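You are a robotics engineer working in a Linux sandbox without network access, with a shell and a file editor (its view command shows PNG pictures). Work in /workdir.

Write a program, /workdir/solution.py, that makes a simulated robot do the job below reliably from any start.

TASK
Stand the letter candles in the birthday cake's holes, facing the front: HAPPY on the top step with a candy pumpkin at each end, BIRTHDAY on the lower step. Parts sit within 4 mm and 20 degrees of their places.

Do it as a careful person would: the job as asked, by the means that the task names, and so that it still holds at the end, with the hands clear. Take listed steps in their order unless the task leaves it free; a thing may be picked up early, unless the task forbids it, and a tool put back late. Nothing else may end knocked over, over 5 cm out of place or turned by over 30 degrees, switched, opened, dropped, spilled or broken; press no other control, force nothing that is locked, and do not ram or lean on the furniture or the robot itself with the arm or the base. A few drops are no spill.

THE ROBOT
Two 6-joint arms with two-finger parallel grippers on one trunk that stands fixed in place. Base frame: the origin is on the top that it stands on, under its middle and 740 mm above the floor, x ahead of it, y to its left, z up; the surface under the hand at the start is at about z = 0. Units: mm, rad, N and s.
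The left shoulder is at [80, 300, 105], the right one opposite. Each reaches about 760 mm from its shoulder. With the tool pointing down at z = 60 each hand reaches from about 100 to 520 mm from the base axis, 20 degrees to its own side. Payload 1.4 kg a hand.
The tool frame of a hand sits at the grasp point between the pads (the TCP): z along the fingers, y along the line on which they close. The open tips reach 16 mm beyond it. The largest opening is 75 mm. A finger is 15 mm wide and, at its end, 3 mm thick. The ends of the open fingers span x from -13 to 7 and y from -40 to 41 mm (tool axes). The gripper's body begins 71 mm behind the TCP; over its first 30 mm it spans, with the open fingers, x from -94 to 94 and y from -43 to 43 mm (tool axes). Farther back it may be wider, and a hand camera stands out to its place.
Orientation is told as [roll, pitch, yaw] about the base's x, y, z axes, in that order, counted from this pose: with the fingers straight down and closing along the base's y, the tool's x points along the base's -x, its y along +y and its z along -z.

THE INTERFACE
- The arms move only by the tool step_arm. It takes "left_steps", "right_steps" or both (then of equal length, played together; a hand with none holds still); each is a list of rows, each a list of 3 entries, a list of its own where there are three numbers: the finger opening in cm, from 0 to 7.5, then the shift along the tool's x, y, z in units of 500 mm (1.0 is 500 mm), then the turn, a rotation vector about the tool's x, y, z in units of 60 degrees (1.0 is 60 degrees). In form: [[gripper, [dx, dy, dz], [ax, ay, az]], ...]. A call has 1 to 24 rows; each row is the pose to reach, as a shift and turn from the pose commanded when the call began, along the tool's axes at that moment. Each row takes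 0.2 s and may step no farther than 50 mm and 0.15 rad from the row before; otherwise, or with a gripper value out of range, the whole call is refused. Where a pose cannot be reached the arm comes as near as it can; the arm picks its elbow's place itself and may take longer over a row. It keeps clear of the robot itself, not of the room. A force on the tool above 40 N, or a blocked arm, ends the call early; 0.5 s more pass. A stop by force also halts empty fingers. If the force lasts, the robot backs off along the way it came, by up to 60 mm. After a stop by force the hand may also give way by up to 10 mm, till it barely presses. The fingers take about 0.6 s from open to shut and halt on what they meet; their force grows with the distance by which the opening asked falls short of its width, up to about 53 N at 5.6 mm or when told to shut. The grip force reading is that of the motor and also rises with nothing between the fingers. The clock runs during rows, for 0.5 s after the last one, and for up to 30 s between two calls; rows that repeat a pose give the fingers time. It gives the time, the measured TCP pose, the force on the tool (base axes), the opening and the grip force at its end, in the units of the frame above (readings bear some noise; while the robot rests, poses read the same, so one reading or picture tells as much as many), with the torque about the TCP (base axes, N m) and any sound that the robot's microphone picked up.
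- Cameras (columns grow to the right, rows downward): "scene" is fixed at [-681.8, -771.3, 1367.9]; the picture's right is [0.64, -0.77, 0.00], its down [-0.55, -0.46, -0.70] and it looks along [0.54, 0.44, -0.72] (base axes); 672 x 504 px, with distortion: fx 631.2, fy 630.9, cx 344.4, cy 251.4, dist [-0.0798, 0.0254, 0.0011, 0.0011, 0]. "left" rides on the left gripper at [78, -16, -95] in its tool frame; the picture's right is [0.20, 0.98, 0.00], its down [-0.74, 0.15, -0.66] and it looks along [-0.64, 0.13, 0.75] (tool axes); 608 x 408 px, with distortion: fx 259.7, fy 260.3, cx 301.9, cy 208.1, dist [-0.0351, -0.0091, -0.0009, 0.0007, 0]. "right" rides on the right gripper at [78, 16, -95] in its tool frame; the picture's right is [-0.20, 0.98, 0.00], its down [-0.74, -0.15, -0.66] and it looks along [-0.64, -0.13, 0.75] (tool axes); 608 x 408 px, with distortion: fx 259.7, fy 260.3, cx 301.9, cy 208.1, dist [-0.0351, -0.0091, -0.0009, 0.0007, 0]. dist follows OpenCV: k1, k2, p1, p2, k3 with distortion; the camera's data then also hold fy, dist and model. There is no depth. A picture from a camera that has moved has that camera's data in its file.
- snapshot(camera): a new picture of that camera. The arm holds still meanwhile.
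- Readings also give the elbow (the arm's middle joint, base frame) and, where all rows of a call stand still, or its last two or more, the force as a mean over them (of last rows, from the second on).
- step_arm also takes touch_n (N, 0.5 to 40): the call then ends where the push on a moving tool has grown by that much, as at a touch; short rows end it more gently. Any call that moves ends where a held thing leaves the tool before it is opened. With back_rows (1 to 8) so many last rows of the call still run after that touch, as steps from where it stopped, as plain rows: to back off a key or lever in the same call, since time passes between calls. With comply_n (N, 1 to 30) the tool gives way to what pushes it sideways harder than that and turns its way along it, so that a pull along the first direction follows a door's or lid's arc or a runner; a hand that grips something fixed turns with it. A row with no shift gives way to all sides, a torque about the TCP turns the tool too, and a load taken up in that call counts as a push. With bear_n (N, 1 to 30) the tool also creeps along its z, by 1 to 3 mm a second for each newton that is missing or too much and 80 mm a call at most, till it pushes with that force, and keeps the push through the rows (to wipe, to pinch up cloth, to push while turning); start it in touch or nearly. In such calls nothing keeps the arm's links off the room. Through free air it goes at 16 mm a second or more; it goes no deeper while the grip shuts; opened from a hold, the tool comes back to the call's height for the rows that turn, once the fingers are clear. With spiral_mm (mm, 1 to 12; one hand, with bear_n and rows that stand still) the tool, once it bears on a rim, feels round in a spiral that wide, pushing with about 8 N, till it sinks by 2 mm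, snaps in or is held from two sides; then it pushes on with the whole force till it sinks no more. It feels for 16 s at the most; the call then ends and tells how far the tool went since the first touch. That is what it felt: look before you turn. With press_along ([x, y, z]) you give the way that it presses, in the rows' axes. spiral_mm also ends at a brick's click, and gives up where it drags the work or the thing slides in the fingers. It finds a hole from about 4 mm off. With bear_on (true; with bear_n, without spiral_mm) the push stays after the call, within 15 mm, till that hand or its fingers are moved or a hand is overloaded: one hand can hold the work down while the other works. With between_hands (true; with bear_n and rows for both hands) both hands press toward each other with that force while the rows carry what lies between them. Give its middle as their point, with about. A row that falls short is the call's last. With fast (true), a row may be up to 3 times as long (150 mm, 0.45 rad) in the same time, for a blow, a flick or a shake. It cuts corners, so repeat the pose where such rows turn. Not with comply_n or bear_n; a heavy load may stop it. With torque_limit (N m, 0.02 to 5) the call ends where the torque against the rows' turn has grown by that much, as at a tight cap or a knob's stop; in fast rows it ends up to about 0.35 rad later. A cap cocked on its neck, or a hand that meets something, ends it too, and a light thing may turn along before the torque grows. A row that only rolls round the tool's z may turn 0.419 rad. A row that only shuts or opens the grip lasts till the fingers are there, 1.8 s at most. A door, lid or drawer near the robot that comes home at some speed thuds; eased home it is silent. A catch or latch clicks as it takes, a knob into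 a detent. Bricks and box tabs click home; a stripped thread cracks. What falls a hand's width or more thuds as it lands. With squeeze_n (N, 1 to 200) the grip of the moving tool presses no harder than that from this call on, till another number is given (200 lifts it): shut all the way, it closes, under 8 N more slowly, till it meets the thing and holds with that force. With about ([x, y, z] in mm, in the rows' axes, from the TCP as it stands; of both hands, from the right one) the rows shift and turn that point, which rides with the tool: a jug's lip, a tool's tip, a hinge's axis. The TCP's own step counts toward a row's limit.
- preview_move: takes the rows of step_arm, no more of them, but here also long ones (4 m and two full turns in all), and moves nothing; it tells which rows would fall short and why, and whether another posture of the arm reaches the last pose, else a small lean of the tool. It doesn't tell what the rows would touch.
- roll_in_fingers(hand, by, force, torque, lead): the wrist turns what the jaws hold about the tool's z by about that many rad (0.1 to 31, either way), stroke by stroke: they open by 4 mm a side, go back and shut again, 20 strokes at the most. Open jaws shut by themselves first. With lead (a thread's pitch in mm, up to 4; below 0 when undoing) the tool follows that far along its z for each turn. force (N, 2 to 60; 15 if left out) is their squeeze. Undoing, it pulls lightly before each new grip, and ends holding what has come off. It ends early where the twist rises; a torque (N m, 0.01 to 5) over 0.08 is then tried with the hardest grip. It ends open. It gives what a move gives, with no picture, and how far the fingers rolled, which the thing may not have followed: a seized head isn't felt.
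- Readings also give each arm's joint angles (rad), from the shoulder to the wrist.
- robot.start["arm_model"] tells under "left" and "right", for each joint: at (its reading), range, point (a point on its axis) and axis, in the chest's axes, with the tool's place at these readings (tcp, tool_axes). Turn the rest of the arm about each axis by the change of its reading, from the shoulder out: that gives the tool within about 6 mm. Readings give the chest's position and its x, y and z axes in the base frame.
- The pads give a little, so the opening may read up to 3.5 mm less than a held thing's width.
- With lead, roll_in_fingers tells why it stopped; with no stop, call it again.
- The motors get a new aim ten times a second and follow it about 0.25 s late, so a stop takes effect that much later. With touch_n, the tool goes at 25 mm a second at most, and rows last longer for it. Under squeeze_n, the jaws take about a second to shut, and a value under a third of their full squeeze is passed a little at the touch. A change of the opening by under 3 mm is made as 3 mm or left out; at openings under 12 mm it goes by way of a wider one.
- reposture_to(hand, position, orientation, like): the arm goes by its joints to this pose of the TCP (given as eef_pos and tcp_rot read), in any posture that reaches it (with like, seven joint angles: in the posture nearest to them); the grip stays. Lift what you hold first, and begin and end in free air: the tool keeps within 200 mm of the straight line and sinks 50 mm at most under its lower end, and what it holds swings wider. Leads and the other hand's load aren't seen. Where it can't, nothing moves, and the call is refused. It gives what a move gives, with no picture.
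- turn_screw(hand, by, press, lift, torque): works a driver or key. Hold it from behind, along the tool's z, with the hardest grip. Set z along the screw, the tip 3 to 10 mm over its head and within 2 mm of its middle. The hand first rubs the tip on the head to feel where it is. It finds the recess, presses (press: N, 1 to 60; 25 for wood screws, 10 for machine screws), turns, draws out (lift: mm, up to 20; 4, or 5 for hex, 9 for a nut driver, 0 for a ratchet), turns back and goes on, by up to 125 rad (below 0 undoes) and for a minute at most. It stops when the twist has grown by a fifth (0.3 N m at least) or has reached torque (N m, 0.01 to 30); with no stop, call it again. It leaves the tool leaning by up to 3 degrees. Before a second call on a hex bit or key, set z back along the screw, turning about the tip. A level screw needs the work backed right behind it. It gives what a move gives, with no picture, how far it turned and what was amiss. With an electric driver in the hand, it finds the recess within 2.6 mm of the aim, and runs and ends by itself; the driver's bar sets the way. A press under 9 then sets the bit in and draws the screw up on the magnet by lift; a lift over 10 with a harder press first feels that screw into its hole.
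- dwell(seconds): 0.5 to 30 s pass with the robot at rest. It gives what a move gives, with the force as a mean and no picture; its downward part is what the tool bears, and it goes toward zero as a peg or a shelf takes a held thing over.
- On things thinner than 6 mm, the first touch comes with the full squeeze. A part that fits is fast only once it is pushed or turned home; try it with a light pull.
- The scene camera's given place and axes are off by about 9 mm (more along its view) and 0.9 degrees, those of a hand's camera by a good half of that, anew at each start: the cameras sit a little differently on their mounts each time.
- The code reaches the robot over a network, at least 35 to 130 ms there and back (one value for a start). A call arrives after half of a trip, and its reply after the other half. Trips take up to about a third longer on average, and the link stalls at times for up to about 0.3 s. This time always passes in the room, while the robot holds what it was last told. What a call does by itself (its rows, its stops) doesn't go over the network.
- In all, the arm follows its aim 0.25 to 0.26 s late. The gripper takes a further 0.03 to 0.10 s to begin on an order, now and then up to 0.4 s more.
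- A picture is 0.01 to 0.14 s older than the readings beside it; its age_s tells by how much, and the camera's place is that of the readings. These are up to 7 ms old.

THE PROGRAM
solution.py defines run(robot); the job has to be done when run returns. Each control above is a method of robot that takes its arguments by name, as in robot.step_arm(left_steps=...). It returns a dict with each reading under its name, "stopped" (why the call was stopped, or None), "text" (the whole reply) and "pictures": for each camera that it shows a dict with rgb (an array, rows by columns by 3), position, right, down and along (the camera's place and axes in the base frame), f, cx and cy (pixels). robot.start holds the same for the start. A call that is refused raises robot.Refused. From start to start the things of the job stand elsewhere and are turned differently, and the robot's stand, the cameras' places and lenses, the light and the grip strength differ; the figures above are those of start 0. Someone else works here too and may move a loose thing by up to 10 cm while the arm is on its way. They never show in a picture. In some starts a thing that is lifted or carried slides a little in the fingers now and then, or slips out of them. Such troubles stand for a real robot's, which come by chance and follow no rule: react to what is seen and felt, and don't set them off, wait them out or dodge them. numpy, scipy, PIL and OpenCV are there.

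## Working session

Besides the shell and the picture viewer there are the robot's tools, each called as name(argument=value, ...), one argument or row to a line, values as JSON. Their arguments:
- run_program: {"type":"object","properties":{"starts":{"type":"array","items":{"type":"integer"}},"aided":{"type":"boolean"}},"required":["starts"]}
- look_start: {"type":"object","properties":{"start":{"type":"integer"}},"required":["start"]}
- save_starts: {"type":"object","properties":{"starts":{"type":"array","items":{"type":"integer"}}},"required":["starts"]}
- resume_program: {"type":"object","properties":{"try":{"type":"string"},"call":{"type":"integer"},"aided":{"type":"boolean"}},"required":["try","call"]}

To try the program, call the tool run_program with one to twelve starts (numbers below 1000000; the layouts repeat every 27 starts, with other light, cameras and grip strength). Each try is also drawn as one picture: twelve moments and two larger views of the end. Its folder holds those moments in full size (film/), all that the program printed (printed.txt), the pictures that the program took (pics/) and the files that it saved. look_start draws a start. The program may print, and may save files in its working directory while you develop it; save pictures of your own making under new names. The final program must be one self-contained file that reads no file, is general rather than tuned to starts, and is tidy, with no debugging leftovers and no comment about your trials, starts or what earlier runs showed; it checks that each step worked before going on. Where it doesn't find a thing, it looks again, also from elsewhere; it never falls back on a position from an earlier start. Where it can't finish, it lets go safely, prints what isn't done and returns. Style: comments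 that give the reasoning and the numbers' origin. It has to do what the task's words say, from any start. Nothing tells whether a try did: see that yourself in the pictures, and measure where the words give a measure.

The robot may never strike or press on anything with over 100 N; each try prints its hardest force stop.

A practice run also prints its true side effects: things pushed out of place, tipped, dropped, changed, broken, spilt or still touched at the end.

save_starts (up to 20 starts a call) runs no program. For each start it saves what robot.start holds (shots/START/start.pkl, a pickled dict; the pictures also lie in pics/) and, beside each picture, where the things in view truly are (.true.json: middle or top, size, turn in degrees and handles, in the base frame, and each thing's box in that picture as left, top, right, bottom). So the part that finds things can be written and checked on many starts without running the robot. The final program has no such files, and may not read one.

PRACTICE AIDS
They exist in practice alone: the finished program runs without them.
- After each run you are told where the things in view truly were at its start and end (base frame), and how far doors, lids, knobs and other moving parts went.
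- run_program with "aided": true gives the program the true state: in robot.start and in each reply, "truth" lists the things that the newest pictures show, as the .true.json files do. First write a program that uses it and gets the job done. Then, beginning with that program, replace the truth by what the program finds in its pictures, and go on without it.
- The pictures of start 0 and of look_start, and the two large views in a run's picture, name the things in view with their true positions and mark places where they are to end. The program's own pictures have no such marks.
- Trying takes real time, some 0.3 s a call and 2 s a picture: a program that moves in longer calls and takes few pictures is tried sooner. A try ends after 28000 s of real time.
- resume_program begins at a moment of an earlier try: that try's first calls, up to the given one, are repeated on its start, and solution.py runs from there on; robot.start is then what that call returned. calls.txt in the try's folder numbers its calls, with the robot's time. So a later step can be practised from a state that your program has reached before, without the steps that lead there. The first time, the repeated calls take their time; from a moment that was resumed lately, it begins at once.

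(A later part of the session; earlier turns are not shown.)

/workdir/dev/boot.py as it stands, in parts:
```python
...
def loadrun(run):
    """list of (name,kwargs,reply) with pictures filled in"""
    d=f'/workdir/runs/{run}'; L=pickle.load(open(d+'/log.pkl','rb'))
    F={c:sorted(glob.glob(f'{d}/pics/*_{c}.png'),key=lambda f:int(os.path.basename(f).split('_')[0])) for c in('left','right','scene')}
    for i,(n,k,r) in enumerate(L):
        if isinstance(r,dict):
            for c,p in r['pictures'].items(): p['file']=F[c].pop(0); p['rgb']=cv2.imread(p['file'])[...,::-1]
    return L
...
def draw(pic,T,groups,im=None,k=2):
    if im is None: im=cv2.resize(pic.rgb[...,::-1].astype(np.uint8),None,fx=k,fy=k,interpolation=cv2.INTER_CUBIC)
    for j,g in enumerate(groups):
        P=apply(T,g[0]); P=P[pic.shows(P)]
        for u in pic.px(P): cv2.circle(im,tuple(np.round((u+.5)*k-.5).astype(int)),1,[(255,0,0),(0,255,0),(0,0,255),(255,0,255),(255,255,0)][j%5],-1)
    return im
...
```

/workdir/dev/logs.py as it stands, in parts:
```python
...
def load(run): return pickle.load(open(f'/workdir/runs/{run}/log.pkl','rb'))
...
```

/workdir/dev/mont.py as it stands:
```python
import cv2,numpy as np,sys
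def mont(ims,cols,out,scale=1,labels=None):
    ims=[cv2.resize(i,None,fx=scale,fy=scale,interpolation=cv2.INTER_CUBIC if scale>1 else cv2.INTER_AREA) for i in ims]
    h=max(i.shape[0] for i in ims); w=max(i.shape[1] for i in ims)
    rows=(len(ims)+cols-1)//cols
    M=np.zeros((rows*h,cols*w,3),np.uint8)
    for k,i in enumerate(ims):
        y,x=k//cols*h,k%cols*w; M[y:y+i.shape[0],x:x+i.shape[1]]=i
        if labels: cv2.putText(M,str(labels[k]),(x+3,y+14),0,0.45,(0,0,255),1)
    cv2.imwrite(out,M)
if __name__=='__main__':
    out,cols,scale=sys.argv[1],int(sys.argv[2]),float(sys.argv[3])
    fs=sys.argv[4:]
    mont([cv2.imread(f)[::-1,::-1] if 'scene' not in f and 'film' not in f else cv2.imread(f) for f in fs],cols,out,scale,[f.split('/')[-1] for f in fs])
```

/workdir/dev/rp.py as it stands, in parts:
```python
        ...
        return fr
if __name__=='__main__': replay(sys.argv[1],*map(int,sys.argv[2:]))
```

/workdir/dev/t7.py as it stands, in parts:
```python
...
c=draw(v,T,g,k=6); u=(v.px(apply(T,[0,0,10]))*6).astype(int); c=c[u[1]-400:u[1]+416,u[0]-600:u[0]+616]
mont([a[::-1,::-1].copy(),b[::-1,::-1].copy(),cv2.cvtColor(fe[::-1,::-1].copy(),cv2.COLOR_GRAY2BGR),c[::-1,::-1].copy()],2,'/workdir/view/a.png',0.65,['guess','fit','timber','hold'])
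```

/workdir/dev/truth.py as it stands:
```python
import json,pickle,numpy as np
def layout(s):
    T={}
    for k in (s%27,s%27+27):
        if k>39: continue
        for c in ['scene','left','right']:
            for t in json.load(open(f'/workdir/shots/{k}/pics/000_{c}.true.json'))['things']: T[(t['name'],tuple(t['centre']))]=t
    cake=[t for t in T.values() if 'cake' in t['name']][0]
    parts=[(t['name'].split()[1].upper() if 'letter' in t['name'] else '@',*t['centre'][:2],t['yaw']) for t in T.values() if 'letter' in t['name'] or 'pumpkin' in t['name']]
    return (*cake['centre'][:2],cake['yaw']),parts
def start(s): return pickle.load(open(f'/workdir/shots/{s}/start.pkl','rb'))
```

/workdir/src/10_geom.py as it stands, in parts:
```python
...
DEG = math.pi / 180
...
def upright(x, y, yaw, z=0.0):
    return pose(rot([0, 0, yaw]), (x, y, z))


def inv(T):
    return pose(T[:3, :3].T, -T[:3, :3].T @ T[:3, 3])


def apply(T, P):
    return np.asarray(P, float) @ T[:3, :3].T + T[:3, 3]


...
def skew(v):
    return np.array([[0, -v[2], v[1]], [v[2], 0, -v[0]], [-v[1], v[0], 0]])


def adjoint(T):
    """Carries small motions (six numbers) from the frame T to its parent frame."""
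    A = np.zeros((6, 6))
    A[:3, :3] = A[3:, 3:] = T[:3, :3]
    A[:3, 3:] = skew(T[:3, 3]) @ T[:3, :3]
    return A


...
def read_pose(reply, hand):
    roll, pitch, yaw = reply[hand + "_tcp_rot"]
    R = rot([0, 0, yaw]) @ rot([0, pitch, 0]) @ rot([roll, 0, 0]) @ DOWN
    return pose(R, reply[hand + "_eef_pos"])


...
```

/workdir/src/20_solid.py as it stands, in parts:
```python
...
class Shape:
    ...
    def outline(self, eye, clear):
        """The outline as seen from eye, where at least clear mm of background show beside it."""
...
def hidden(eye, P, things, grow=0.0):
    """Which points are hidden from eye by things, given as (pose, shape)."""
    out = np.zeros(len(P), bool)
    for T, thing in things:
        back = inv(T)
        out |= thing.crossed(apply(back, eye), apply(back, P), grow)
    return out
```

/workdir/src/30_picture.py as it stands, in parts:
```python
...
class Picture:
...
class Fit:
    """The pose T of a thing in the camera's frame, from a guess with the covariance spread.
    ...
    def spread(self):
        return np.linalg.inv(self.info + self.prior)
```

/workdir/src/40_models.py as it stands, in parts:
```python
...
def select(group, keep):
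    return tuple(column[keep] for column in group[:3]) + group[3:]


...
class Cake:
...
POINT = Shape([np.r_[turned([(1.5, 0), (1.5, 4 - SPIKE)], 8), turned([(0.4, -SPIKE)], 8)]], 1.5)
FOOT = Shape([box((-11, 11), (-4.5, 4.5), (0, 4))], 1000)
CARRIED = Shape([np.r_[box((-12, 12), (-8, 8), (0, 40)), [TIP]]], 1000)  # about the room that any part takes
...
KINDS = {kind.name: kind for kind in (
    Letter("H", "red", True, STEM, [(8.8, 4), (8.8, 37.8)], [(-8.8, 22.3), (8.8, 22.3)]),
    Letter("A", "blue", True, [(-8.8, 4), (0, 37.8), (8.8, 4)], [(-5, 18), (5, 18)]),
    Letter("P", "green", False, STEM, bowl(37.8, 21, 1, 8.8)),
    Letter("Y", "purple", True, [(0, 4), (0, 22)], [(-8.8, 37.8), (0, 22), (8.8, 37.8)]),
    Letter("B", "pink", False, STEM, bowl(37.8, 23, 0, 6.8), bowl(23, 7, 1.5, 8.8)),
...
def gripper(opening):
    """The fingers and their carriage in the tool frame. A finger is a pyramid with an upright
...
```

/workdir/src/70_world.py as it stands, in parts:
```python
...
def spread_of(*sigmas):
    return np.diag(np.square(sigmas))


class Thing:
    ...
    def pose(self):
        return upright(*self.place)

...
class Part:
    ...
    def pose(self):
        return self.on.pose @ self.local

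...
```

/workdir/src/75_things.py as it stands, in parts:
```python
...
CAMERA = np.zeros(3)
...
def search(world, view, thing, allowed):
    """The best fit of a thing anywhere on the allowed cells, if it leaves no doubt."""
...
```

```bash
cd /workdir/dev && cat > an3.py <<'EOF'
from boot import *
import re
def rel(c,p):
    return apply(inv(upright(c['centre'][0],c['centre'][1],c['yaw']*DEG)),p['centre'])
for run in sys.argv[1:]:
    L=pickle.load(open(f'/workdir/runs/{run}/log.pkl','rb')); txt=open(f'/workdir/runs/{run}/printed.txt').read()
    N=pickle.load(open(f'/workdir/runs/{run}/notes.pkl','rb'))
    print('==',run)
    for blk in txt.split('MOVE')[1:]:
        m=blk.split('\n')[0]; kind=m.split()[2]; nm='pumpkin' if kind=='pumpkin' else f'letter {kind.lower()} '
        if 'cake' not in m: continue
        d=re.search(r'\[(\d+)\] h19 (\[.*?\])',blk)
        if not d: continue
        tgt=np.array([float(x) for x in re.search(r'\[(.*)\]',m)[1].split()]); i=int(d[1])
        h=max(j for j in range(i) if L[j][0]=='snapshot')
        look=[n for n in N if n['what']=='look' and n['call']==h][0]; hold=[n for n in N if n['what']=='hold' and n['call']==h][0]
        def tru(i):
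            T=L[i][2]['truth']; c=[t for t in T if 'cake' in t['name']]; P=[t for t in T if nm in t['name']]
            if not c or not P: return None
            p=min(P,key=lambda p:np.linalg.norm(rel(c[0],p)[:2]-tgt[:2])); return rel(c[0],p)-tgt,p['tilt'],c[0]['centre'][2]
        a,b=tru(h),tru(i)
        if not a or not b or a[2]<52 or 'cake' not in look['found']: continue
        cz=3 if kind=='pumpkin' else 9
        est=lambda T: apply(inv(look['found']['cake'])@T,[0,0,cz])-tgt-a[0]
        g=inv(hold['mount'])@hold['local']
        q=re.findall(r'cake:(\d+/\d+)',blk)
        print(f"{h:4d} {kind[:4]:4s}",m.split()[5][0],m.split()[7].rjust(2),str(tgt[:2]).ljust(14),'true@hover',a[0].round(1),a[1],'err prior',est(g).round(1),'firm',est(hold['T']).round(1),'true@19',(b[0]-[0,0,cz+19]).round(1),b[1],'miss',d[2],q[-2] if len(q)>1 else '')
EOF
export OMP_NUM_THREADS=1; python an3.py 014_start0 014_start2 014_start6 014_start9 | sed 's/  */ /g'
```

```text
== 014_start0
 49 H r 20 [-68. 42.] true@hover [ 2.3 -0.1 36. ] 0 err prior [-1.3 -0. -1.2] firm [-1.2 -0. -1.3] true@19 [ 2.3 -0.1 3. ] 1 miss [ 0.7 0.4 -0.7] 40/41
 82 A l 20 [-34. 42.] true@hover [-2.7 0.4 37. ] 1 err prior [ 1.2 0.4 -3. ] firm [ 1.5 0.4 -3.2] true@19 [-1.7 -0.6 3. ] 1 miss [-0.2 -0.2 -0.4] 47/52
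 118 P l 20 [ 0. 42.] true@hover [-1.7 -1. 36. ] 1 err prior [ 0.9 -0.5 -2.5] firm [ 1.1 -0.3 -2.4] true@19 [-1.7 -1. 2. ] 2 miss [0.5 0. 0.4] 40/42
 152 P r 20 [34. 42.] true@hover [ 1.3 -1.4 38. ] 1 err prior [-0.7 0.3 -2.1] firm [-0.8 0.3 -1.8] true@19 [-0.7 0.6 1. ] 0 miss [-0. -0.4 -0.3] 65/66
 186 Y r 26 [68. 42.] true@hover [ 1.3 0.2 39. ] 1 err prior [-1.8 -0.1 -1.3] firm [-1.8 -0. -1.3] true@19 [ 1.3 -0.8 1. ] 1 miss [ 0.2 -0.6 0.2] 67/67
 223 pump r 20 [-102. 42.] true@hover [ 0.2 1.2 33. ] 1 err prior [-1. -0.7 -1. ] firm [-0.7 -0.8 -1.2] true@19 [-3.7 -0.8 2. ] 5 miss [ 0.4 -1.2 -1.3] 18/21
 263 pump l 14 [-119. -44.] true@hover [-2.2 -0.1 28. ] 1 err prior [0.3 0.2 1.1] firm [-0.1 -0.7 0.9] true@19 [-1.3 0.9 -2. ] 1 miss [ 0.1 -0.1 0.8] 70/77
 299 pump r 20 [102. 42.] true@hover [-1.7 -0.2 29. ] 1 err prior [1.5 1.1 1. ] firm [1.9 1. 1.2] true@19 [-1.7 -1.2 -0. ] 1 miss [-0.4 0.6 -1.2] 77/79
 332 B l 20 [-119. -44.] true@hover [-4.3 0.8 35. ] 1 err prior [ 0.5 -0.5 0.3] firm [ 0.5 -0.4 0.3] true@19 [-0.2 -1.1 -2. ] 1 miss [0.6 0.5 1. ] 58/63
 367 I r 20 [-85. -44.] true@hover [-0.3 1.5 36. ] 2 err prior [0.3 0.6 1.3] firm [0.5 0.6 1. ] true@19 [-0.2 -1.5 -1. ] 1 miss [0.4 0.4 1. ] 35/35
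 401 R l 20 [-51. -44.] true@hover [-4.3 1. 38. ] 0 err prior [1.9 0.2 0.9] firm [2. 0.3 0.8] true@19 [-1.2 -2.9 -2. ] 1 miss [0.1 0.2 1.2] 22/23
 437 T r 26 [-17. -44.] true@hover [-0.2 0.7 37. ] 0 err prior [1. 0.8 0.7] firm [1.1 0.9 0.7] true@19 [-1.2 -0.3 -0. ] 0 miss [ 0.3 0.1 -1.6] 36/36
 470 H r 26 [ 17. -44.] true@hover [ 2.7 2.3 37. ] 1 err prior [-1.2 1.3 -1. ] firm [-1.1 1.3 -0.8] true@19 [ 1.8 -3.7 1. ] 1 miss [ 0.6 0.3 -0. ] 39/39
 511 D l 20 [ 51. -44.] true@hover [-6.2 -0.2 40. ] 38 err prior [ 8.5 0.6 -5.4] firm [ 8.1 1.6 -5.4] true@19 [-9.2 -2.3 -2. ] 34 miss [0.2 0.3 0.7] 21/21
== 014_start2
 50 H r 26 [-68. 42.] true@hover [ 3.7 -0.3 38. ] 1 err prior [-2.6 -0.3 -2.6] firm [-2.8 -0.3 -2.6] true@19 [1.6 1.6 3. ] 1 miss [-1.8 -0.9 -0.4] 35/35
 87 A l 20 [-34. 42.] true@hover [-0.2 -0.7 35. ] 0 err prior [-0.1 -0.4 -1. ] firm [ 0.1 -0.2 -1.2] true@19 [-0.2 -0.7 -0. ] 0 miss [0.5 0. 0.4] 55/56
 122 P l 20 [ 0. 42.] true@hover [-0.2 0. 37. ] 1 err prior [-0.6 0.2 -0.6] firm [-0.4 0.4 -0.6] true@19 [-0.3 1. -1. ] 1 miss [-0.4 0.6 0.3] 47/48
 155 P r 26 [34. 42.] true@hover [ 1.9 -1.1 36. ] 2 err prior [-0.9 0.4 -0.6] firm [-0.9 0.4 -0.8] true@19 [-0.1 -1.2 3. ] 2 miss [-0.4 -0.5 -0.9] 58/58
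 189 Y r 20 [68. 42.] true@hover [ 3. -1.2 37. ] 1 err prior [-2. 1. -1.3] firm [-2. 0.9 -1.4] true@19 [ 1. -2.3 1. ] 0 miss [-0.4 0.2 -0.2] 70/71
 266 pump r 20 [102. 42.] true@hover [-1.1 1.3 30. ] 15 err prior [ 1.2 -0.2 -1.2] firm [ 1.4 -0.1 -0.9] true@19 [-4. -1.8 2. ] 20 miss [ 0.2 -0.6 -0.1] 73/73
 302 B l 14 [-119. -44.] true@hover [ 0.2 -1.3 35. ] 1 err prior [ 1. -0.6 0.2] firm [ 0.9 -0.5 0.2] true@19 [-0.9 0.7 -1. ] 0 miss [-0.2 1.3 0.3] 95/99
 338 I r 20 [-85. -44.] true@hover [ 1.2 0.6 37. ] 1 err prior [-0.4 0.4 -0.7] firm [-0.7 0.4 -0.3] true@19 [ 0.3 -1.5 2. ] 1 miss [ 0.7 -0.3 -1. ] 33/33
== 014_start6
 47 H r 32 [-68. 42.] true@hover [ 2.4 0.3 37. ] 4 err prior [-2.9 0.8 -2.6] firm [-2.9 0.8 -2.7] true@19 [-0.6 -0.6 4. ] 2 miss [-0.7 -0.2 -1.9] 35/35
 85 A l 20 [-119. -44.] true@hover [-1.5 2.2 35. ] 0 err prior [ 0.7 -1.2 -0.7] firm [ 0.6 -1. -0.8] true@19 [1.4 0.1 0. ] 1 miss [0.4 0.6 0.2] 84/91
 122 A r 26 [-34. 42.] true@hover [ 0.5 1.2 36. ] 1 err prior [-0.9 0.5 -1.2] firm [-0.8 0.5 -1.2] true@19 [-0.6 -0.8 2. ] 1 miss [ 0.3 -0.7 -1.1] 44/44
 160 P l 20 [-119. -44.] true@hover [-1.5 2.2 32. ] 1 err prior [ 1.3 -1.2 0.1] firm [ 1.3 -1. 0.1] true@19 [0.4 0.1 0. ] 1 miss [-0.1 0.3 0.6] 79/82
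 203 P r 26 [ 0. 42.] true@hover [ 0.5 1. 36. ] 1 err prior [-1.6 0.1 -1.3] firm [-1.7 -0.1 -1.5] true@19 [0.5 0. 0. ] 2 miss [0.3 0.6 1.6] 53/53
 239 P r 20 [ 51. -44.] true@hover [-2.5 0.3 35. ] 1 err prior [0.6 0.4 0.2] firm [0.6 0.4 0.2] true@19 [-2.6 -1.7 -2. ] 1 miss [0.4 0.3 1.5] 73/73
 272 P r 26 [34. 42.] true@hover [ 1.5 0.8 35. ] 1 err prior [-0.4 1.1 -0.8] firm [-0.4 0.9 -0.8] true@19 [-1.5 -0.1 0. ] 0 miss [ 0.1 -0.3 0. ] 62/62
 303 Y r 20 [68. 42.] true@hover [-0.5 -1.3 34. ] 1 err prior [-0.8 1.3 -0.2] firm [-0.9 1.3 -0.3] true@19 [ 1.5 -0.4 0. ] 1 miss [ 0.2 -0.3 0.6] 70/71
 339 pump l 26 [-102. 42.] true@hover [-4.5 2.7 31. ] 1 err prior [ 2.7 0.1 -2.3] firm [ 2.9 -0. -2.1] true@19 [-2.6 -0.3 0. ] 1 miss [ 0.8 -0.3 0.9] 74/75
 378 pump r 20 [102. 42.] true@hover [-1.5 -1.5 31. ] 0 err prior [-0.3 1.2 -1.7] firm [-0.7 1.1 -1.3] true@19 [-1.5 -0.5 0. ] 0 miss [-0.1 -0.3 1.1] 78/79
 414 B l 20 [-119. -44.] true@hover [-2.5 2.2 36. ] 1 err prior [-0.6 -0.9 -0. ] firm [-0.2 -0.7 0.4] true@19 [-0.5 2.1 -1. ] 0 miss [-0.8 -0.1 -0.2] 59/63
 450 I r 20 [-51. -44.] true@hover [-1.6 -0.2 35. ] 1 err prior [ 0.9 -0. -0.1] firm [ 0.8 -0.1 0.2] true@19 [-0.5 0.8 0. ] 1 miss [-0.5 0.7 -0.3] 96/98
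 485 I l 20 [-85. -44.] true@hover [-4.6 1.1 36. ] 2 err prior [ 2.7 -0.3 -1.3] firm [ 2.9 -0.3 -1.3] true@19 [-3.6 1.1 1. ] 2 miss [-0.3 0.6 -0.4] 25/28
 521 R l 20 [-51. -44.] true@hover [-4.5 2.9 36. ] 2 err prior [ 1.7 0.5 -1.6] firm [ 1.9 0.6 -1.5] true@19 [-2.6 -0.2 0. ] 2 miss [ 0.1 -0.5 0.7] 27/27
 553 T r 20 [-17. -44.] true@hover [ 2.5 0.5 39. ] 1 err prior [-2.5 0.5 -1.4] firm [-2. 0.5 -1.9] true@19 [-0.6 -0.4 0. ] 2 miss [ 0.4 0.1 -0.8] 36/36
 586 H r 20 [ 17. -44.] true@hover [ 1.5 0.3 39. ] 0 err prior [-1.9 1.4 -2. ] firm [-1.7 1.4 -1.9] true@19 [ 0.5 -0.6 2. ] 0 miss [-0.3 -0.1 -0.7] 36/36
 621 D l 26 [ 51. -44.] true@hover [-2.4 2.3 32. ] 1 err prior [ 1.3 -0.9 1.2] firm [ 1.4 -0.9 1.3] true@19 [-1.5 1.2 -2. ] 1 miss [-0.1 -0. -0.1] 23/23
 657 A l 38 [119. -44.] true@hover [-3.4 1.9 32. ] 1 err prior [ 1.6 2.7 -0.4] firm [ 1.6 2.6 -0.4] true@19 [-0.6 -3.2 1. ] 1 miss [ 0.1 0.5 -0.4] 23/25
 773 Y r 38 [119. -44.] true@hover [ 2.5 -0.3 36. ] 0 err prior [-1.1 0.6 -0.1] firm [-0.9 0.6 0.1] true@19 [-2.5 -0.1 -1. ] 1 miss [-0.4 -0.8 0.9] 51/55
== 014_start9
 51 H l 38 [-68. 42.] true@hover [ 0.5 -0.3 36. ] 1 err prior [0.8 0.5 0. ] firm [0.7 0.7 0.1] true@19 [-0.5 -1.4 0. ] 1 miss [-0.2 0.6 0.3] 76/76
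 88 A l 8 [-85. -44.] true@hover [-2.5 0.9 37. ] 1 err prior [ 2.3 -0.3 -1.8] firm [ 1.9 0.6 -1.7] true@19 [ 0.6 -2. 1. ] 1 miss [ 0.1 -0.2 -1. ] 72/74
 126 A l 26 [-34. 42.] true@hover [-1.5 -0.2 37. ] 1 err prior [ 2. -0. -1.5] firm [ 2.1 0.1 -1.4] true@19 [-1.5 -0.2 1. ] 0 miss [-0.1 0.3 0.1] 49/49
 159 P r 38 [ 0. 42.] true@hover [ 0.5 1. 39. ] 1 err prior [-0.1 -0.8 -1.4] firm [-0.3 -0.8 -1.5] true@19 [ 0.6 -1. 2. ] 2 miss [-0.3 -0.1 -1.5] 48/49
 195 P l 20 [-85. -44.] true@hover [-0.6 3. 36. ] 1 err prior [ 1.4 -0.4 0.9] firm [ 1.7 -0.3 0.9] true@19 [-2.5 -0.1 -1. ] 1 miss [ 0.7 0.3 -0.1] 57/57
 236 P r 38 [34. 42.] true@hover [ 2.6 -1.7 35. ] 1 err prior [-0.8 -0.2 0.1] firm [-0.8 -0.2 0. ] true@19 [ 1.6 -0.7 1. ] 1 miss [-0.1 0.4 -0.5] 54/57
 270 Y r 32 [68. 42.] true@hover [ 1.6 -0.5 34. ] 0 err prior [ 0.1 -0.6 -0.4] firm [-0. -0.5 -0.4] true@19 [ 1.6 -0.5 -1. ] 0 miss [0.1 1. 0.9] 61/64
 306 pump l 38 [-102. 42.] true@hover [ 1.4 1.5 29. ] 3 err prior [-1.1 -1.3 0.9] firm [-1.2 -1.5 0.9] true@19 [ 1.4 1.5 -2. ] 3 miss [-0.3 0.7 1. ] 70/71
 343 pump r 20 [102. 42.] true@hover [-0.4 -1.4 29. ] 1 err prior [ 0.6 -0.7 0.2] firm [ 0.9 -0.7 0.4] true@19 [-0.4 -1.4 -1. ] 0 miss [ 0.3 -0. 0.5] 74/79
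 381 B l 0 [-119. -44.] true@hover [ 0.4 0.8 35. ] 0 err prior [0.3 0. 0.1] firm [ 0.3 -0. 0.1] true@19 [-1.5 -0.2 -1. ] 0 miss [-0. -0. 0.1] 21/21
 415 I r 38 [-85. -44.] true@hover [-0.6 1. 35. ] 1 err prior [ 1.6 -0.3 0.6] firm [ 1.7 -0.4 0.7] true@19 [-0.5 -1. -1. ] 1 miss [-0.2 -0.6 -0.8] 31/32
 454 R l 20 [-17. -44.] true@hover [ 2.5 1.5 39. ] 1 err prior [-1.7 1.4 -2.3] firm [-1.7 1.4 -2.2] true@19 [ 0.5 -0.6 2. ] 1 miss [ 0.2 -0.8 -0.1] 64/69
 494 R r 32 [-51. -44.] true@hover [ 1.5 1.2 36. ] 2 err prior [-0.6 0.4 0.5] firm [-0.7 0.5 0.5] true@19 [ 2.6 -1.7 0. ] 3 miss [ 0.6 0.4 -0.5] 34/37
 530 T r 26 [-17. -44.] true@hover [-1.5 -0.7 36. ] 0 err prior [ 2.6 -0.1 -1.1] firm [ 2.4 -0.2 -1. ] true@19 [-2.5 -0.7 0. ] 0 miss [-0.8 -0.1 0.6] 37/37
 567 H r 26 [ 17. -44.] true@hover [ 2.6 -0.3 35. ] 0 err prior [-0.4 0.2 -0.7] firm [-0.5 0.3 -0.5] true@19 [ 0.6 -0.4 -2. ] 1 miss [-0.3 -0.5 1.3] 39/39
 605 D l 20 [ 85. -44.] true@hover [-1.5 1.9 39. ] 1 err prior [ 1.2 -1.7 -2.8] firm [ 0.7 -2. -2.8] true@19 [-0.5 1.9 -5. ] 0 miss [ 0.8 -0.4 1.8] 81/87
 641 D r 26 [ 51. -44.] true@hover [-0.5 1.7 32. ] 1 err prior [ 3.1 -1.3 1.8] firm [ 3.3 -1.3 1.5] true@19 [-1.5 0.7 -2. ] 1 miss [-0.2 -0.1 -0.4] 35/35
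 678 A l 20 [119. -44.] true@hover [-1.4 0.1 36. ] 0 err prior [ 1.2 0.6 -1. ] firm [ 0.8 0.3 -0.5] true@19 [-1.4 0.1 0. ] 1 miss [ 0.4 -0. 0.1] 47/48
 716 A r 20 [ 85. -44.] true@hover [ 4.5 2.1 37. ] 1 err prior [-3.1 -0.5 -1.2] firm [-2.7 -0.5 -0.9] true@19 [ 2.7 -3. 1. ] 2 miss [ 0.5 0.6 -0.5] 38/40
```

```bash
cd /workdir/dev && cat > hov.py <<'EOF'
from boot import *
import re
def rel(c,p):
    return apply(inv(upright(c['centre'][0],c['centre'][1],c['yaw']*DEG)),p['centre'])
class O: pass
def cases(runs):
  out=[]
  for run in runs:
    L=loadrun(run); txt=open(f'/workdir/runs/{run}/printed.txt').read()
    N=pickle.load(open(f'/workdir/runs/{run}/notes.pkl','rb'))
    casts={h:np.median([Picture(r['pictures'][h]).cast for n,k,r in L[:30] if h in r['pictures']][:5],axis=0) for h in('left','right')}
    for blk in txt.split('MOVE')[1:]:
        m=blk.split('\n')[0]; kind=m.split()[2]; nm='pumpkin' if kind=='pumpkin' else f'letter {kind.lower()} '
        if 'cake' not in m: continue
        d=re.search(r'\[(\d+)\] h19 (\[.*?\])',blk)
        if not d: continue
        tgt=np.array([float(x) for x in re.search(r'\[(.*)\]',m)[1].split()]); i=int(d[1])
        h=max(j for j in range(i) if L[j][0]=='snapshot')
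        look=[n for n in N if n['what']=='look' and n['call']==h][0]; hold=[n for n in N if n['what']=='hold' and n['call']==h][0]
        def tru(i):
            T=L[i][2]['truth']; c=[t for t in T if 'cake' in t['name']]; P=[t for t in T if nm in t['name']]
            if not c or not P: return None
            p=min(P,key=lambda p:np.linalg.norm(rel(c[0],p)[:2]-tgt[:2])); return rel(c[0],p),p['tilt'],c[0]['centre'][2]
        a,b=tru(h),tru(i)
        if not a or not b or a[2]<52 or 'cake' not in look['found']: continue
        c=O(); c.run=run; c.call=h; c.kind=KINDS[kind]; c.arm=look['arm']; c.tgt=tgt; c.true,c.tilt=a[:2]; c.after=b; c.cz=3 if kind=='pumpkin' else 9
        c.cake=look['found']['cake']; c.mount=hold['mount']; c.local=hold['local']; c.opening=hold['opening']; c.T=hold['T']; c.camera=look['camera']
        c.data=L[h][2]['pictures'][c.arm]; c.cast=casts[c.arm]; c.grip=int(m.split()[7]); c.reads=(read_pose(L[h-1][2],c.arm),read_pose(L[i][2],c.arm))
        out.append(c)
  return out
def pic(c):
    v=Picture(c.data); v.cast=c.cast; return v
def fit_held(c,v,guess,spread,spike=True):
    others=[(inv(c.mount),gripper(c.opening))]; pieces=c.kind.pieces+[(POINT,'spike')]*spike
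    def edges(T):
        eye=inv(T)[:3,3]; groups=[]
        for shape,colour in pieces:
            group=shape.outline(eye,2.5*np.linalg.norm(eye)/v.focal[0])+(colour,)
            own=[(T,o) for o,_ in pieces if o is not shape]+[(T,FOOT)]*(shape is POINT)
            P=apply(T,group[0]); groups.append(select(group,~hidden(CAMERA,P,others,0.3)&~hidden(CAMERA,P,own,-0.1)))
        return groups
    f=Fit(v,guess,spread,edges); f.edges=edges; return f
if __name__=='__main__':
    C=cases(['014_start0','014_start2','014_start6','014_start9']); pickle.dump([c.__dict__|{'kind':c.kind.name} for c in C],open('/tmp/hov.pkl','wb'))
    R=[]
    for c in C:
        if c.tilt>6: continue
        v=pic(c); g=inv(c.mount)@c.local; A=adjoint(inv(c.local)@pose(p=(0,0,10)))
        row=[]
        ray=inv(c.cake)[:3,:3]@apply(g,[0,0,0]); ray/=np.linalg.norm(ray)
        for T in [g]+[fit_held(c,v,g,A@spread_of(s,.3,s,.3*DEG,r*DEG,.3*DEG)@A.T).T for s,r in((3,.3),(3,1),(3,10))]:
            e=apply(inv(c.cake)@T,[0,0,c.cz])-c.true; row.append(e@ray)
        R.append(row); print(c.run[4:],c.call,c.kind.name[:2],c.arm[0],c.grip,c.tgt[2],np.round(row,1))
    R=np.array(R); print(R.mean(0),R.std(0))
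EOF
export OMP_NUM_THREADS=1; python hov.py | sed 's/  */ /g' | paste - - 
```

```text
start0 49 H r 20 108.0 [1.7 0.9 0.7 0.6]	start0 82 A l 20 108.0 [2.8 3.4 3.9 4.5]
start0 118 P l 20 108.0 [2.2 3. 3.2 3.2]	start0 152 P r 20 108.0 [1.9 0.2 0.3 0.3]
start0 186 Y r 26 108.0 [2.2 2.2 2.5 3.2]	start0 223 pu r 20 108.0 [ 1.3 -0.6 -0.9 -1.1]
start0 263 pu l 14 62.0 [-0.6 -3.5 -3.3 -3.4]	start0 299 pu r 20 108.0 [-1.6 -2.7 -2.7 -2.5]
start0 332 B l 20 62.0 [0.1 0.8 0.7 0.4]	start0 367 I r 20 62.0 [-0.9 -0.7 -0.7 -0.7]
start0 401 R l 20 62.0 [1. 0.9 1. 1.3]	start0 437 T r 26 62.0 [-1.1 -0.9 -1. -0.4]
start0 470 H r 26 62.0 [1.7 0.4 0.7 1.1]	start2 50 H r 26 108.0 [3.6 4.3 4.3 4.2]
start2 87 A l 20 108.0 [0.5 1.5 1.6 2. ]	start2 122 P l 20 108.0 [-0. 0.4 0.4 0.1]
start2 155 P r 26 108.0 [1.1 1.7 1.9 2. ]	start2 189 Y r 20 108.0 [2.5 2.6 2.8 3. ]
start2 302 B l 14 62.0 [0.4 0.1 0.4 0.2]	start2 338 I r 20 62.0 [0.8 0.6 0.7 1. ]
start6 47 H r 32 108.0 [3.8 3.3 3.3 3.1]	start6 85 A l 20 62.0 [1.3 1.1 1.3 1.8]
start6 122 A r 26 108.0 [1.5 1.1 1.1 1.1]	start6 160 P l 20 62.0 [1.2 1.5 1.3 1. ]
start6 203 P r 26 108.0 [2. 2.5 2.3 1.9]	start6 239 P r 20 62.0 [-0.6 -0.5 -0.4 -0.3]
start6 272 P r 26 108.0 [0.9 0. 0.1 0.1]	start6 303 Y r 20 108.0 [0.9 1.4 1.7 2.1]
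start6 339 pu l 26 108.0 [3.5 0.6 0.5 0.6]	start6 378 pu r 20 108.0 [ 1.4 -1.4 -1.4 -1.3]
start6 414 B l 20 62.0 [-0.5 -0.6 -0.6 -0.9]	start6 450 I r 20 62.0 [ 0.5 -0.6 -0.5 -0.4]
start6 485 I l 20 62.0 [2.9 3. 3. 3.3]	start6 521 R l 20 62.0 [2.4 3. 3. 2.8]
start6 553 T r 20 62.0 [2.9 2. 0.6 3. ]	start6 586 H r 20 62.0 [2.9 1.9 2.1 2.4]
start6 621 D l 26 62.0 [ 0.3 -1.2 -1. -1.3]	start6 657 A l 38 62.0 [2.9 2.2 2.2 2.2]
start6 773 Y r 38 62.0 [ 1.1 -0.5 -0.5 -0.1]	start9 51 H l 38 108.0 [0.8 0.4 0.6 0.6]
start9 88 A l 8 62.0 [ 2.8 0.4 0. -1.2]	start9 126 A l 26 108.0 [2.5 2.1 1.6 2.4]
start9 159 P r 38 108.0 [0.5 2.1 2.1 1.9]	start9 195 P l 20 62.0 [-1.7 -2.5 -2.5 -2.6]
start9 236 P r 38 108.0 [0.7 0.8 0.8 1.1]	start9 270 Y r 32 108.0 [0. 0.6 0.6 0.5]
start9 306 pu l 38 108.0 [-1.9 -2.5 -2.4 -2.5]	start9 343 pu r 20 108.0 [-0.6 -1.8 -1.7 -1.5]
start9 381 B l 0 62.0 [-0.2 -0. -0. 2.4]	start9 415 I r 38 62.0 [-1.8 -2.1 -2.1 -1.6]
start9 454 R l 20 62.0 [3.1 3. 2.8 2.5]	start9 494 R r 32 62.0 [0.4 0.4 0.4 0.5]
start9 530 T r 26 62.0 [-1.5 -2.4 -2.3 -1.6]	start9 567 H r 26 62.0 [0.8 0.5 0.2 0.1]
start9 605 D l 20 62.0 [ 0.3 -4.3 -4.4 -4. ]	start9 641 D r 26 62.0 [-3.7 -3.9 -3.9 -4. ]
start9 678 A l 20 62.0 [ 1.4 -0.2 -0.2 -0.5]	start9 716 A r 20 62.0 [3.1 1.7 1.6 1.4]
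[0.95 0.45 0.44 0.58] [1.59 1.9 1.9 1.97]	
```

```bash
cd /workdir/dev && cat > t9.py <<'EOF'
from hov import *
C=[O() for _ in range(0)]
for d in pickle.load(open('/tmp/hov.pkl','rb')):
    c=O(); c.__dict__=d; c.kind=KINDS[c.kind]; C.append(c)
ims=[];lab=[]
for run,call in(('014_start2',50),('014_start9',641),('014_start6',485),('014_start6',47)):
    c=[c for c in C if c.run==run and c.call==call][0]; v=pic(c)
    g=Cake.edges(inv(c.cake)[:3,3],list(range(15)))
    im=draw(v,c.cake,g,k=4); 
    im=draw(v,c.T,fit_held(c,v,c.T,np.eye(6)*1e-6).edges(c.T),im,k=4)
    ims.append(im[0:1100,600:1900][::-1,::-1].copy()); lab.append(f'{run} {call}')
mont(ims,2,'/workdir/view/a.png',0.7,lab)
EOF
export OMP_NUM_THREADS=1; python t9.py
```

```text
(no output)
```

View /workdir/view/a.png

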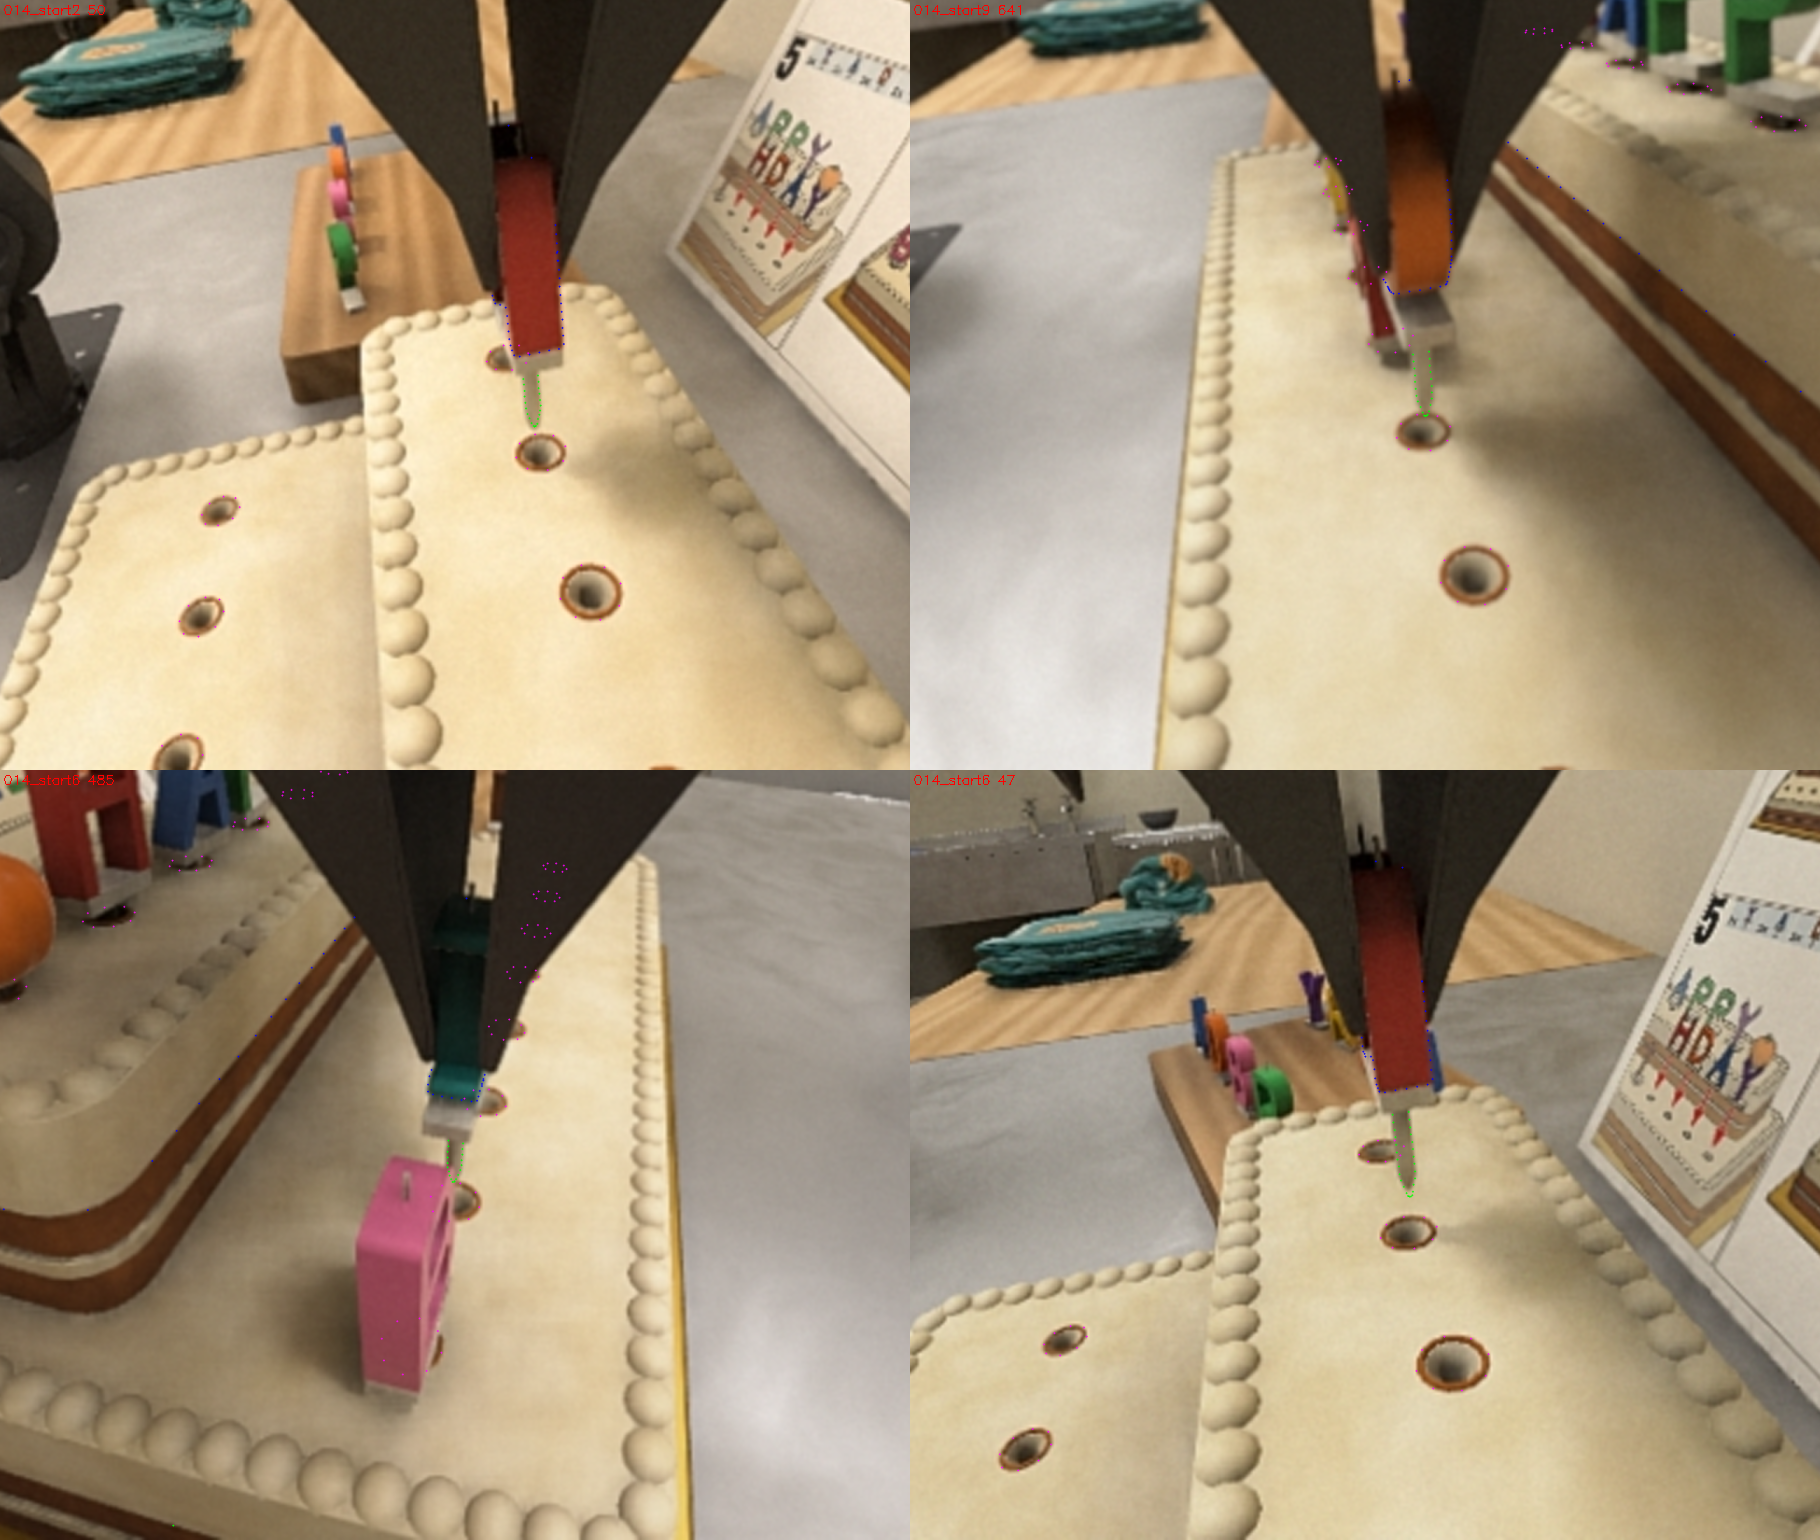

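```bash
cd /workdir/dev && cat >> hov.py <<'EOF'
def load(f='/tmp/hov.pkl'):
    C=[]
    for d in pickle.load(open(f,'rb')):
        c=O(); c.__dict__=d; c.kind=KINDS[c.kind]; C.append(c)
    return C
EOF
cat > t10.py <<'EOF'
from hov import *
C=load(); R=[]
for c in C:
    if c.tilt>6: continue
    v=pic(c); g=inv(c.mount)@c.local
    others=[(inv(c.mount),gripper(c.opening)),(g,CARRIED)]
    def edges(T):
        groups=Cake.edges(inv(T)[:3,3],list(range(15)))
        return [select(gr,~hidden(CAMERA,apply(T,gr[0]),others,1.5)) for gr in groups]
    f=Fit(v,c.cake,spread_of(3,3,3,.02,.02,.02),edges)
    ray=inv(c.cake)[:3,:3]@apply(g,[0,0,0]); ray/=np.linalg.norm(ray)
    e=[(apply(inv(T)@g,[0,0,c.cz])-c.true) for T in (c.cake,f.T)]
    J=np.c_[np.eye(3),-skew(c.tgt)]; s=np.sqrt(ray@J@f.spread@J.T@ray)
    ok=f.hits
    print(c.run[4:],c.call,c.kind.name[:2],c.arm[0],c.grip,c.tgt[2],'%.1f %.1f s%.1f'%(e[0]@ray,e[1]@ray,s),f.met,'rms %.2f'%f.left[ok].std(),(f.moved[3:]/DEG).round(1)); R.append([e[0]@ray,e[1]@ray,s,c.tgt[2]])
R=np.array(R)
for z in (108,62): print(z,R[R[:,3]==z].mean(0),R[R[:,3]==z].std(0))
EOF
export OMP_NUM_THREADS=1; python t10.py | sed 's/  */ /g' | paste - - 
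```

```text
start0 49 H r 20 108.0 1.7 1.8 s0.5 40 rms 0.08 [0. 0.1 0. ]	start0 82 A l 20 108.0 2.8 1.4 s0.6 55 rms 0.19 [-0.4 -0.3 -0. ]
start0 118 P l 20 108.0 2.2 1.5 s0.7 43 rms 0.24 [-0.2 -0.3 0.1]	start0 152 P r 20 108.0 1.9 2.0 s0.5 65 rms 0.16 [0. 0. 0.]
start0 186 Y r 26 108.0 2.2 2.2 s0.5 70 rms 0.15 [-0. 0. 0.]	start0 223 pu r 20 108.0 1.3 2.1 s0.9 24 rms 0.19 [ 0.3 0.2 -0.2]
start0 263 pu l 14 62.0 -0.6 -0.6 s0.3 91 rms 0.29 [-0.2 -0.1 0. ]	start0 299 pu r 20 108.0 -1.6 -1.7 s0.4 78 rms 0.17 [0. 0. 0.]
start0 332 B l 20 62.0 0.1 0.9 s0.2 78 rms 0.26 [-0.2 -0.4 -0.1]	start0 367 I r 20 62.0 -0.9 -0.8 s0.2 55 rms 0.21 [-0.1 0.1 0.1]
start0 401 R l 20 62.0 1.0 1.5 s0.3 55 rms 0.32 [-0.5 -0.5 -0.2]	start0 437 T r 26 62.0 -1.1 -0.9 s0.2 69 rms 0.20 [-0.2 0.2 0.1]
start0 470 H r 26 62.0 1.7 1.9 s0.2 73 rms 0.21 [-0.2 0.1 0.1]	start2 50 H r 26 108.0 3.6 2.5 s0.8 35 rms 0.11 [-0.3 0.2 0.3]
start2 87 A l 20 108.0 0.5 -0.2 s0.5 59 rms 0.14 [-0.2 -0.1 -0.1]	start2 122 P l 20 108.0 -0.0 -0.6 s0.5 51 rms 0.17 [-0.2 -0.2 0.1]
start2 155 P r 26 108.0 1.1 0.7 s0.6 61 rms 0.18 [-0.1 0. 0.1]	start2 189 Y r 20 108.0 2.5 2.3 s0.6 71 rms 0.21 [-0. 0.1 0. ]
start2 302 B l 14 62.0 0.4 0.8 s0.2 104 rms 0.23 [ 0. -0.3 0. ]	start2 338 I r 20 62.0 0.8 1.0 s0.3 46 rms 0.17 [-0.4 0.2 0.1]
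start6 47 H r 32 108.0 3.8 3.2 s0.7 35 rms 0.15 [-0.1 0.1 0.2]	start6 85 A l 20 62.0 1.3 1.5 s0.2 96 rms 0.25 [-0.2 -0.1 -0.1]
start6 122 A r 26 108.0 1.5 1.2 s0.6 44 rms 0.11 [-0.1 0. 0.1]	start6 160 P l 20 62.0 1.2 1.3 s0.2 95 rms 0.28 [-0.1 -0.1 -0.1]
start6 203 P r 26 108.0 2.0 1.9 s0.6 53 rms 0.13 [-0. 0. 0.]	start6 239 P r 20 62.0 -0.6 -0.7 s0.1 86 rms 0.24 [-0. 0. 0.]
start6 272 P r 26 108.0 0.9 0.8 s0.4 65 rms 0.14 [-0. 0. 0.]	start6 303 Y r 20 108.0 0.9 1.1 s0.5 70 rms 0.13 [ 0.1 0. -0. ]
start6 339 pu l 26 108.0 3.5 3.4 s0.5 74 rms 0.18 [-0. -0. -0.]	start6 378 pu r 20 108.0 1.4 1.4 s0.4 78 rms 0.18 [0. 0. 0.]
start6 414 B l 20 62.0 -0.5 -0.2 s0.2 74 rms 0.24 [ 0. -0.2 -0. ]	start6 450 I r 20 62.0 0.5 0.6 s0.2 111 rms 0.25 [-0. 0. 0.]
start6 485 I l 20 62.0 2.9 3.4 s0.4 44 rms 0.22 [-0. -0.2 -0.1]	start6 521 R l 20 62.0 2.4 2.7 s0.3 50 rms 0.24 [-0.4 0. 0. ]
start6 553 T r 20 62.0 2.9 3.0 s0.2 62 rms 0.21 [-0.2 0.2 0.1]	start6 586 H r 20 62.0 2.9 3.1 s0.3 62 rms 0.22 [-0.2 0.2 0. ]
start6 621 D l 26 62.0 0.3 1.1 s0.4 46 rms 0.23 [-0.1 -0.3 -0.2]	start6 657 A l 38 62.0 2.9 3.5 s0.4 51 rms 0.21 [-0.3 -0. 0.1]
start6 773 Y r 38 62.0 1.1 0.6 s0.3 86 rms 0.29 [ 0.3 -0. -0.3]	start9 51 H l 38 108.0 0.8 0.7 s0.5 76 rms 0.19 [ 0. -0.1 -0. ]
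start9 88 A l 8 62.0 2.8 2.7 s0.2 77 rms 0.25 [ 0.1 -0. 0. ]	start9 126 A l 26 108.0 2.5 2.5 s0.9 50 rms 0.21 [ 0.1 -0.1 -0. ]
start9 159 P r 38 108.0 0.5 0.2 s0.6 52 rms 0.23 [-0. 0.1 0.1]	start9 195 P l 20 62.0 -1.7 -1.6 s0.1 69 rms 0.22 [ 0. -0.1 -0. ]
start9 236 P r 38 108.0 0.7 0.7 s0.5 60 rms 0.24 [0. 0. 0.]	start9 270 Y r 32 108.0 0.0 0.1 s0.6 64 rms 0.19 [-0. -0. -0.]
start9 306 pu l 38 108.0 -1.9 -1.9 s0.3 89 rms 0.24 [-0. -0. -0.]	start9 343 pu r 20 108.0 -0.6 -0.6 s0.5 73 rms 0.21 [ 0. 0. -0.]
start9 381 B l 0 62.0 -0.2 -0.3 s0.4 24 rms 0.08 [-0.1 -0.3 0. ]	start9 415 I r 38 62.0 -1.8 -1.4 s0.3 53 rms 0.25 [-0.2 -0. -0.2]
start9 454 R l 20 62.0 3.1 3.2 s0.2 96 rms 0.27 [ 0.1 -0. -0. ]	start9 494 R r 32 62.0 0.4 0.8 s0.2 65 rms 0.26 [-0.3 0. -0.1]
start9 530 T r 26 62.0 -1.5 -1.1 s0.3 59 rms 0.23 [-0.2 0.1 -0. ]	start9 567 H r 26 62.0 0.8 1.0 s0.2 66 rms 0.20 [-0.2 0.1 -0. ]
start9 605 D l 20 62.0 0.3 0.5 s0.2 124 rms 0.25 [ 0. -0. -0.1]	start9 641 D r 26 62.0 -3.7 -3.4 s0.3 68 rms 0.26 [-0.1 0.2 0.1]
start9 678 A l 20 62.0 1.4 1.6 s0.3 84 rms 0.28 [0.2 0. 0. ]	start9 716 A r 20 62.0 3.1 3.4 s0.3 65 rms 0.27 [-0.1 0.5 0.4]
108 [ 1.31 1.1 0.57 108. ] [1.41 1.33 0.14 0. ]	62 [ 0.66 0.9 0.25 62. ] [1.67 1.69 0.07 0. ]
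```

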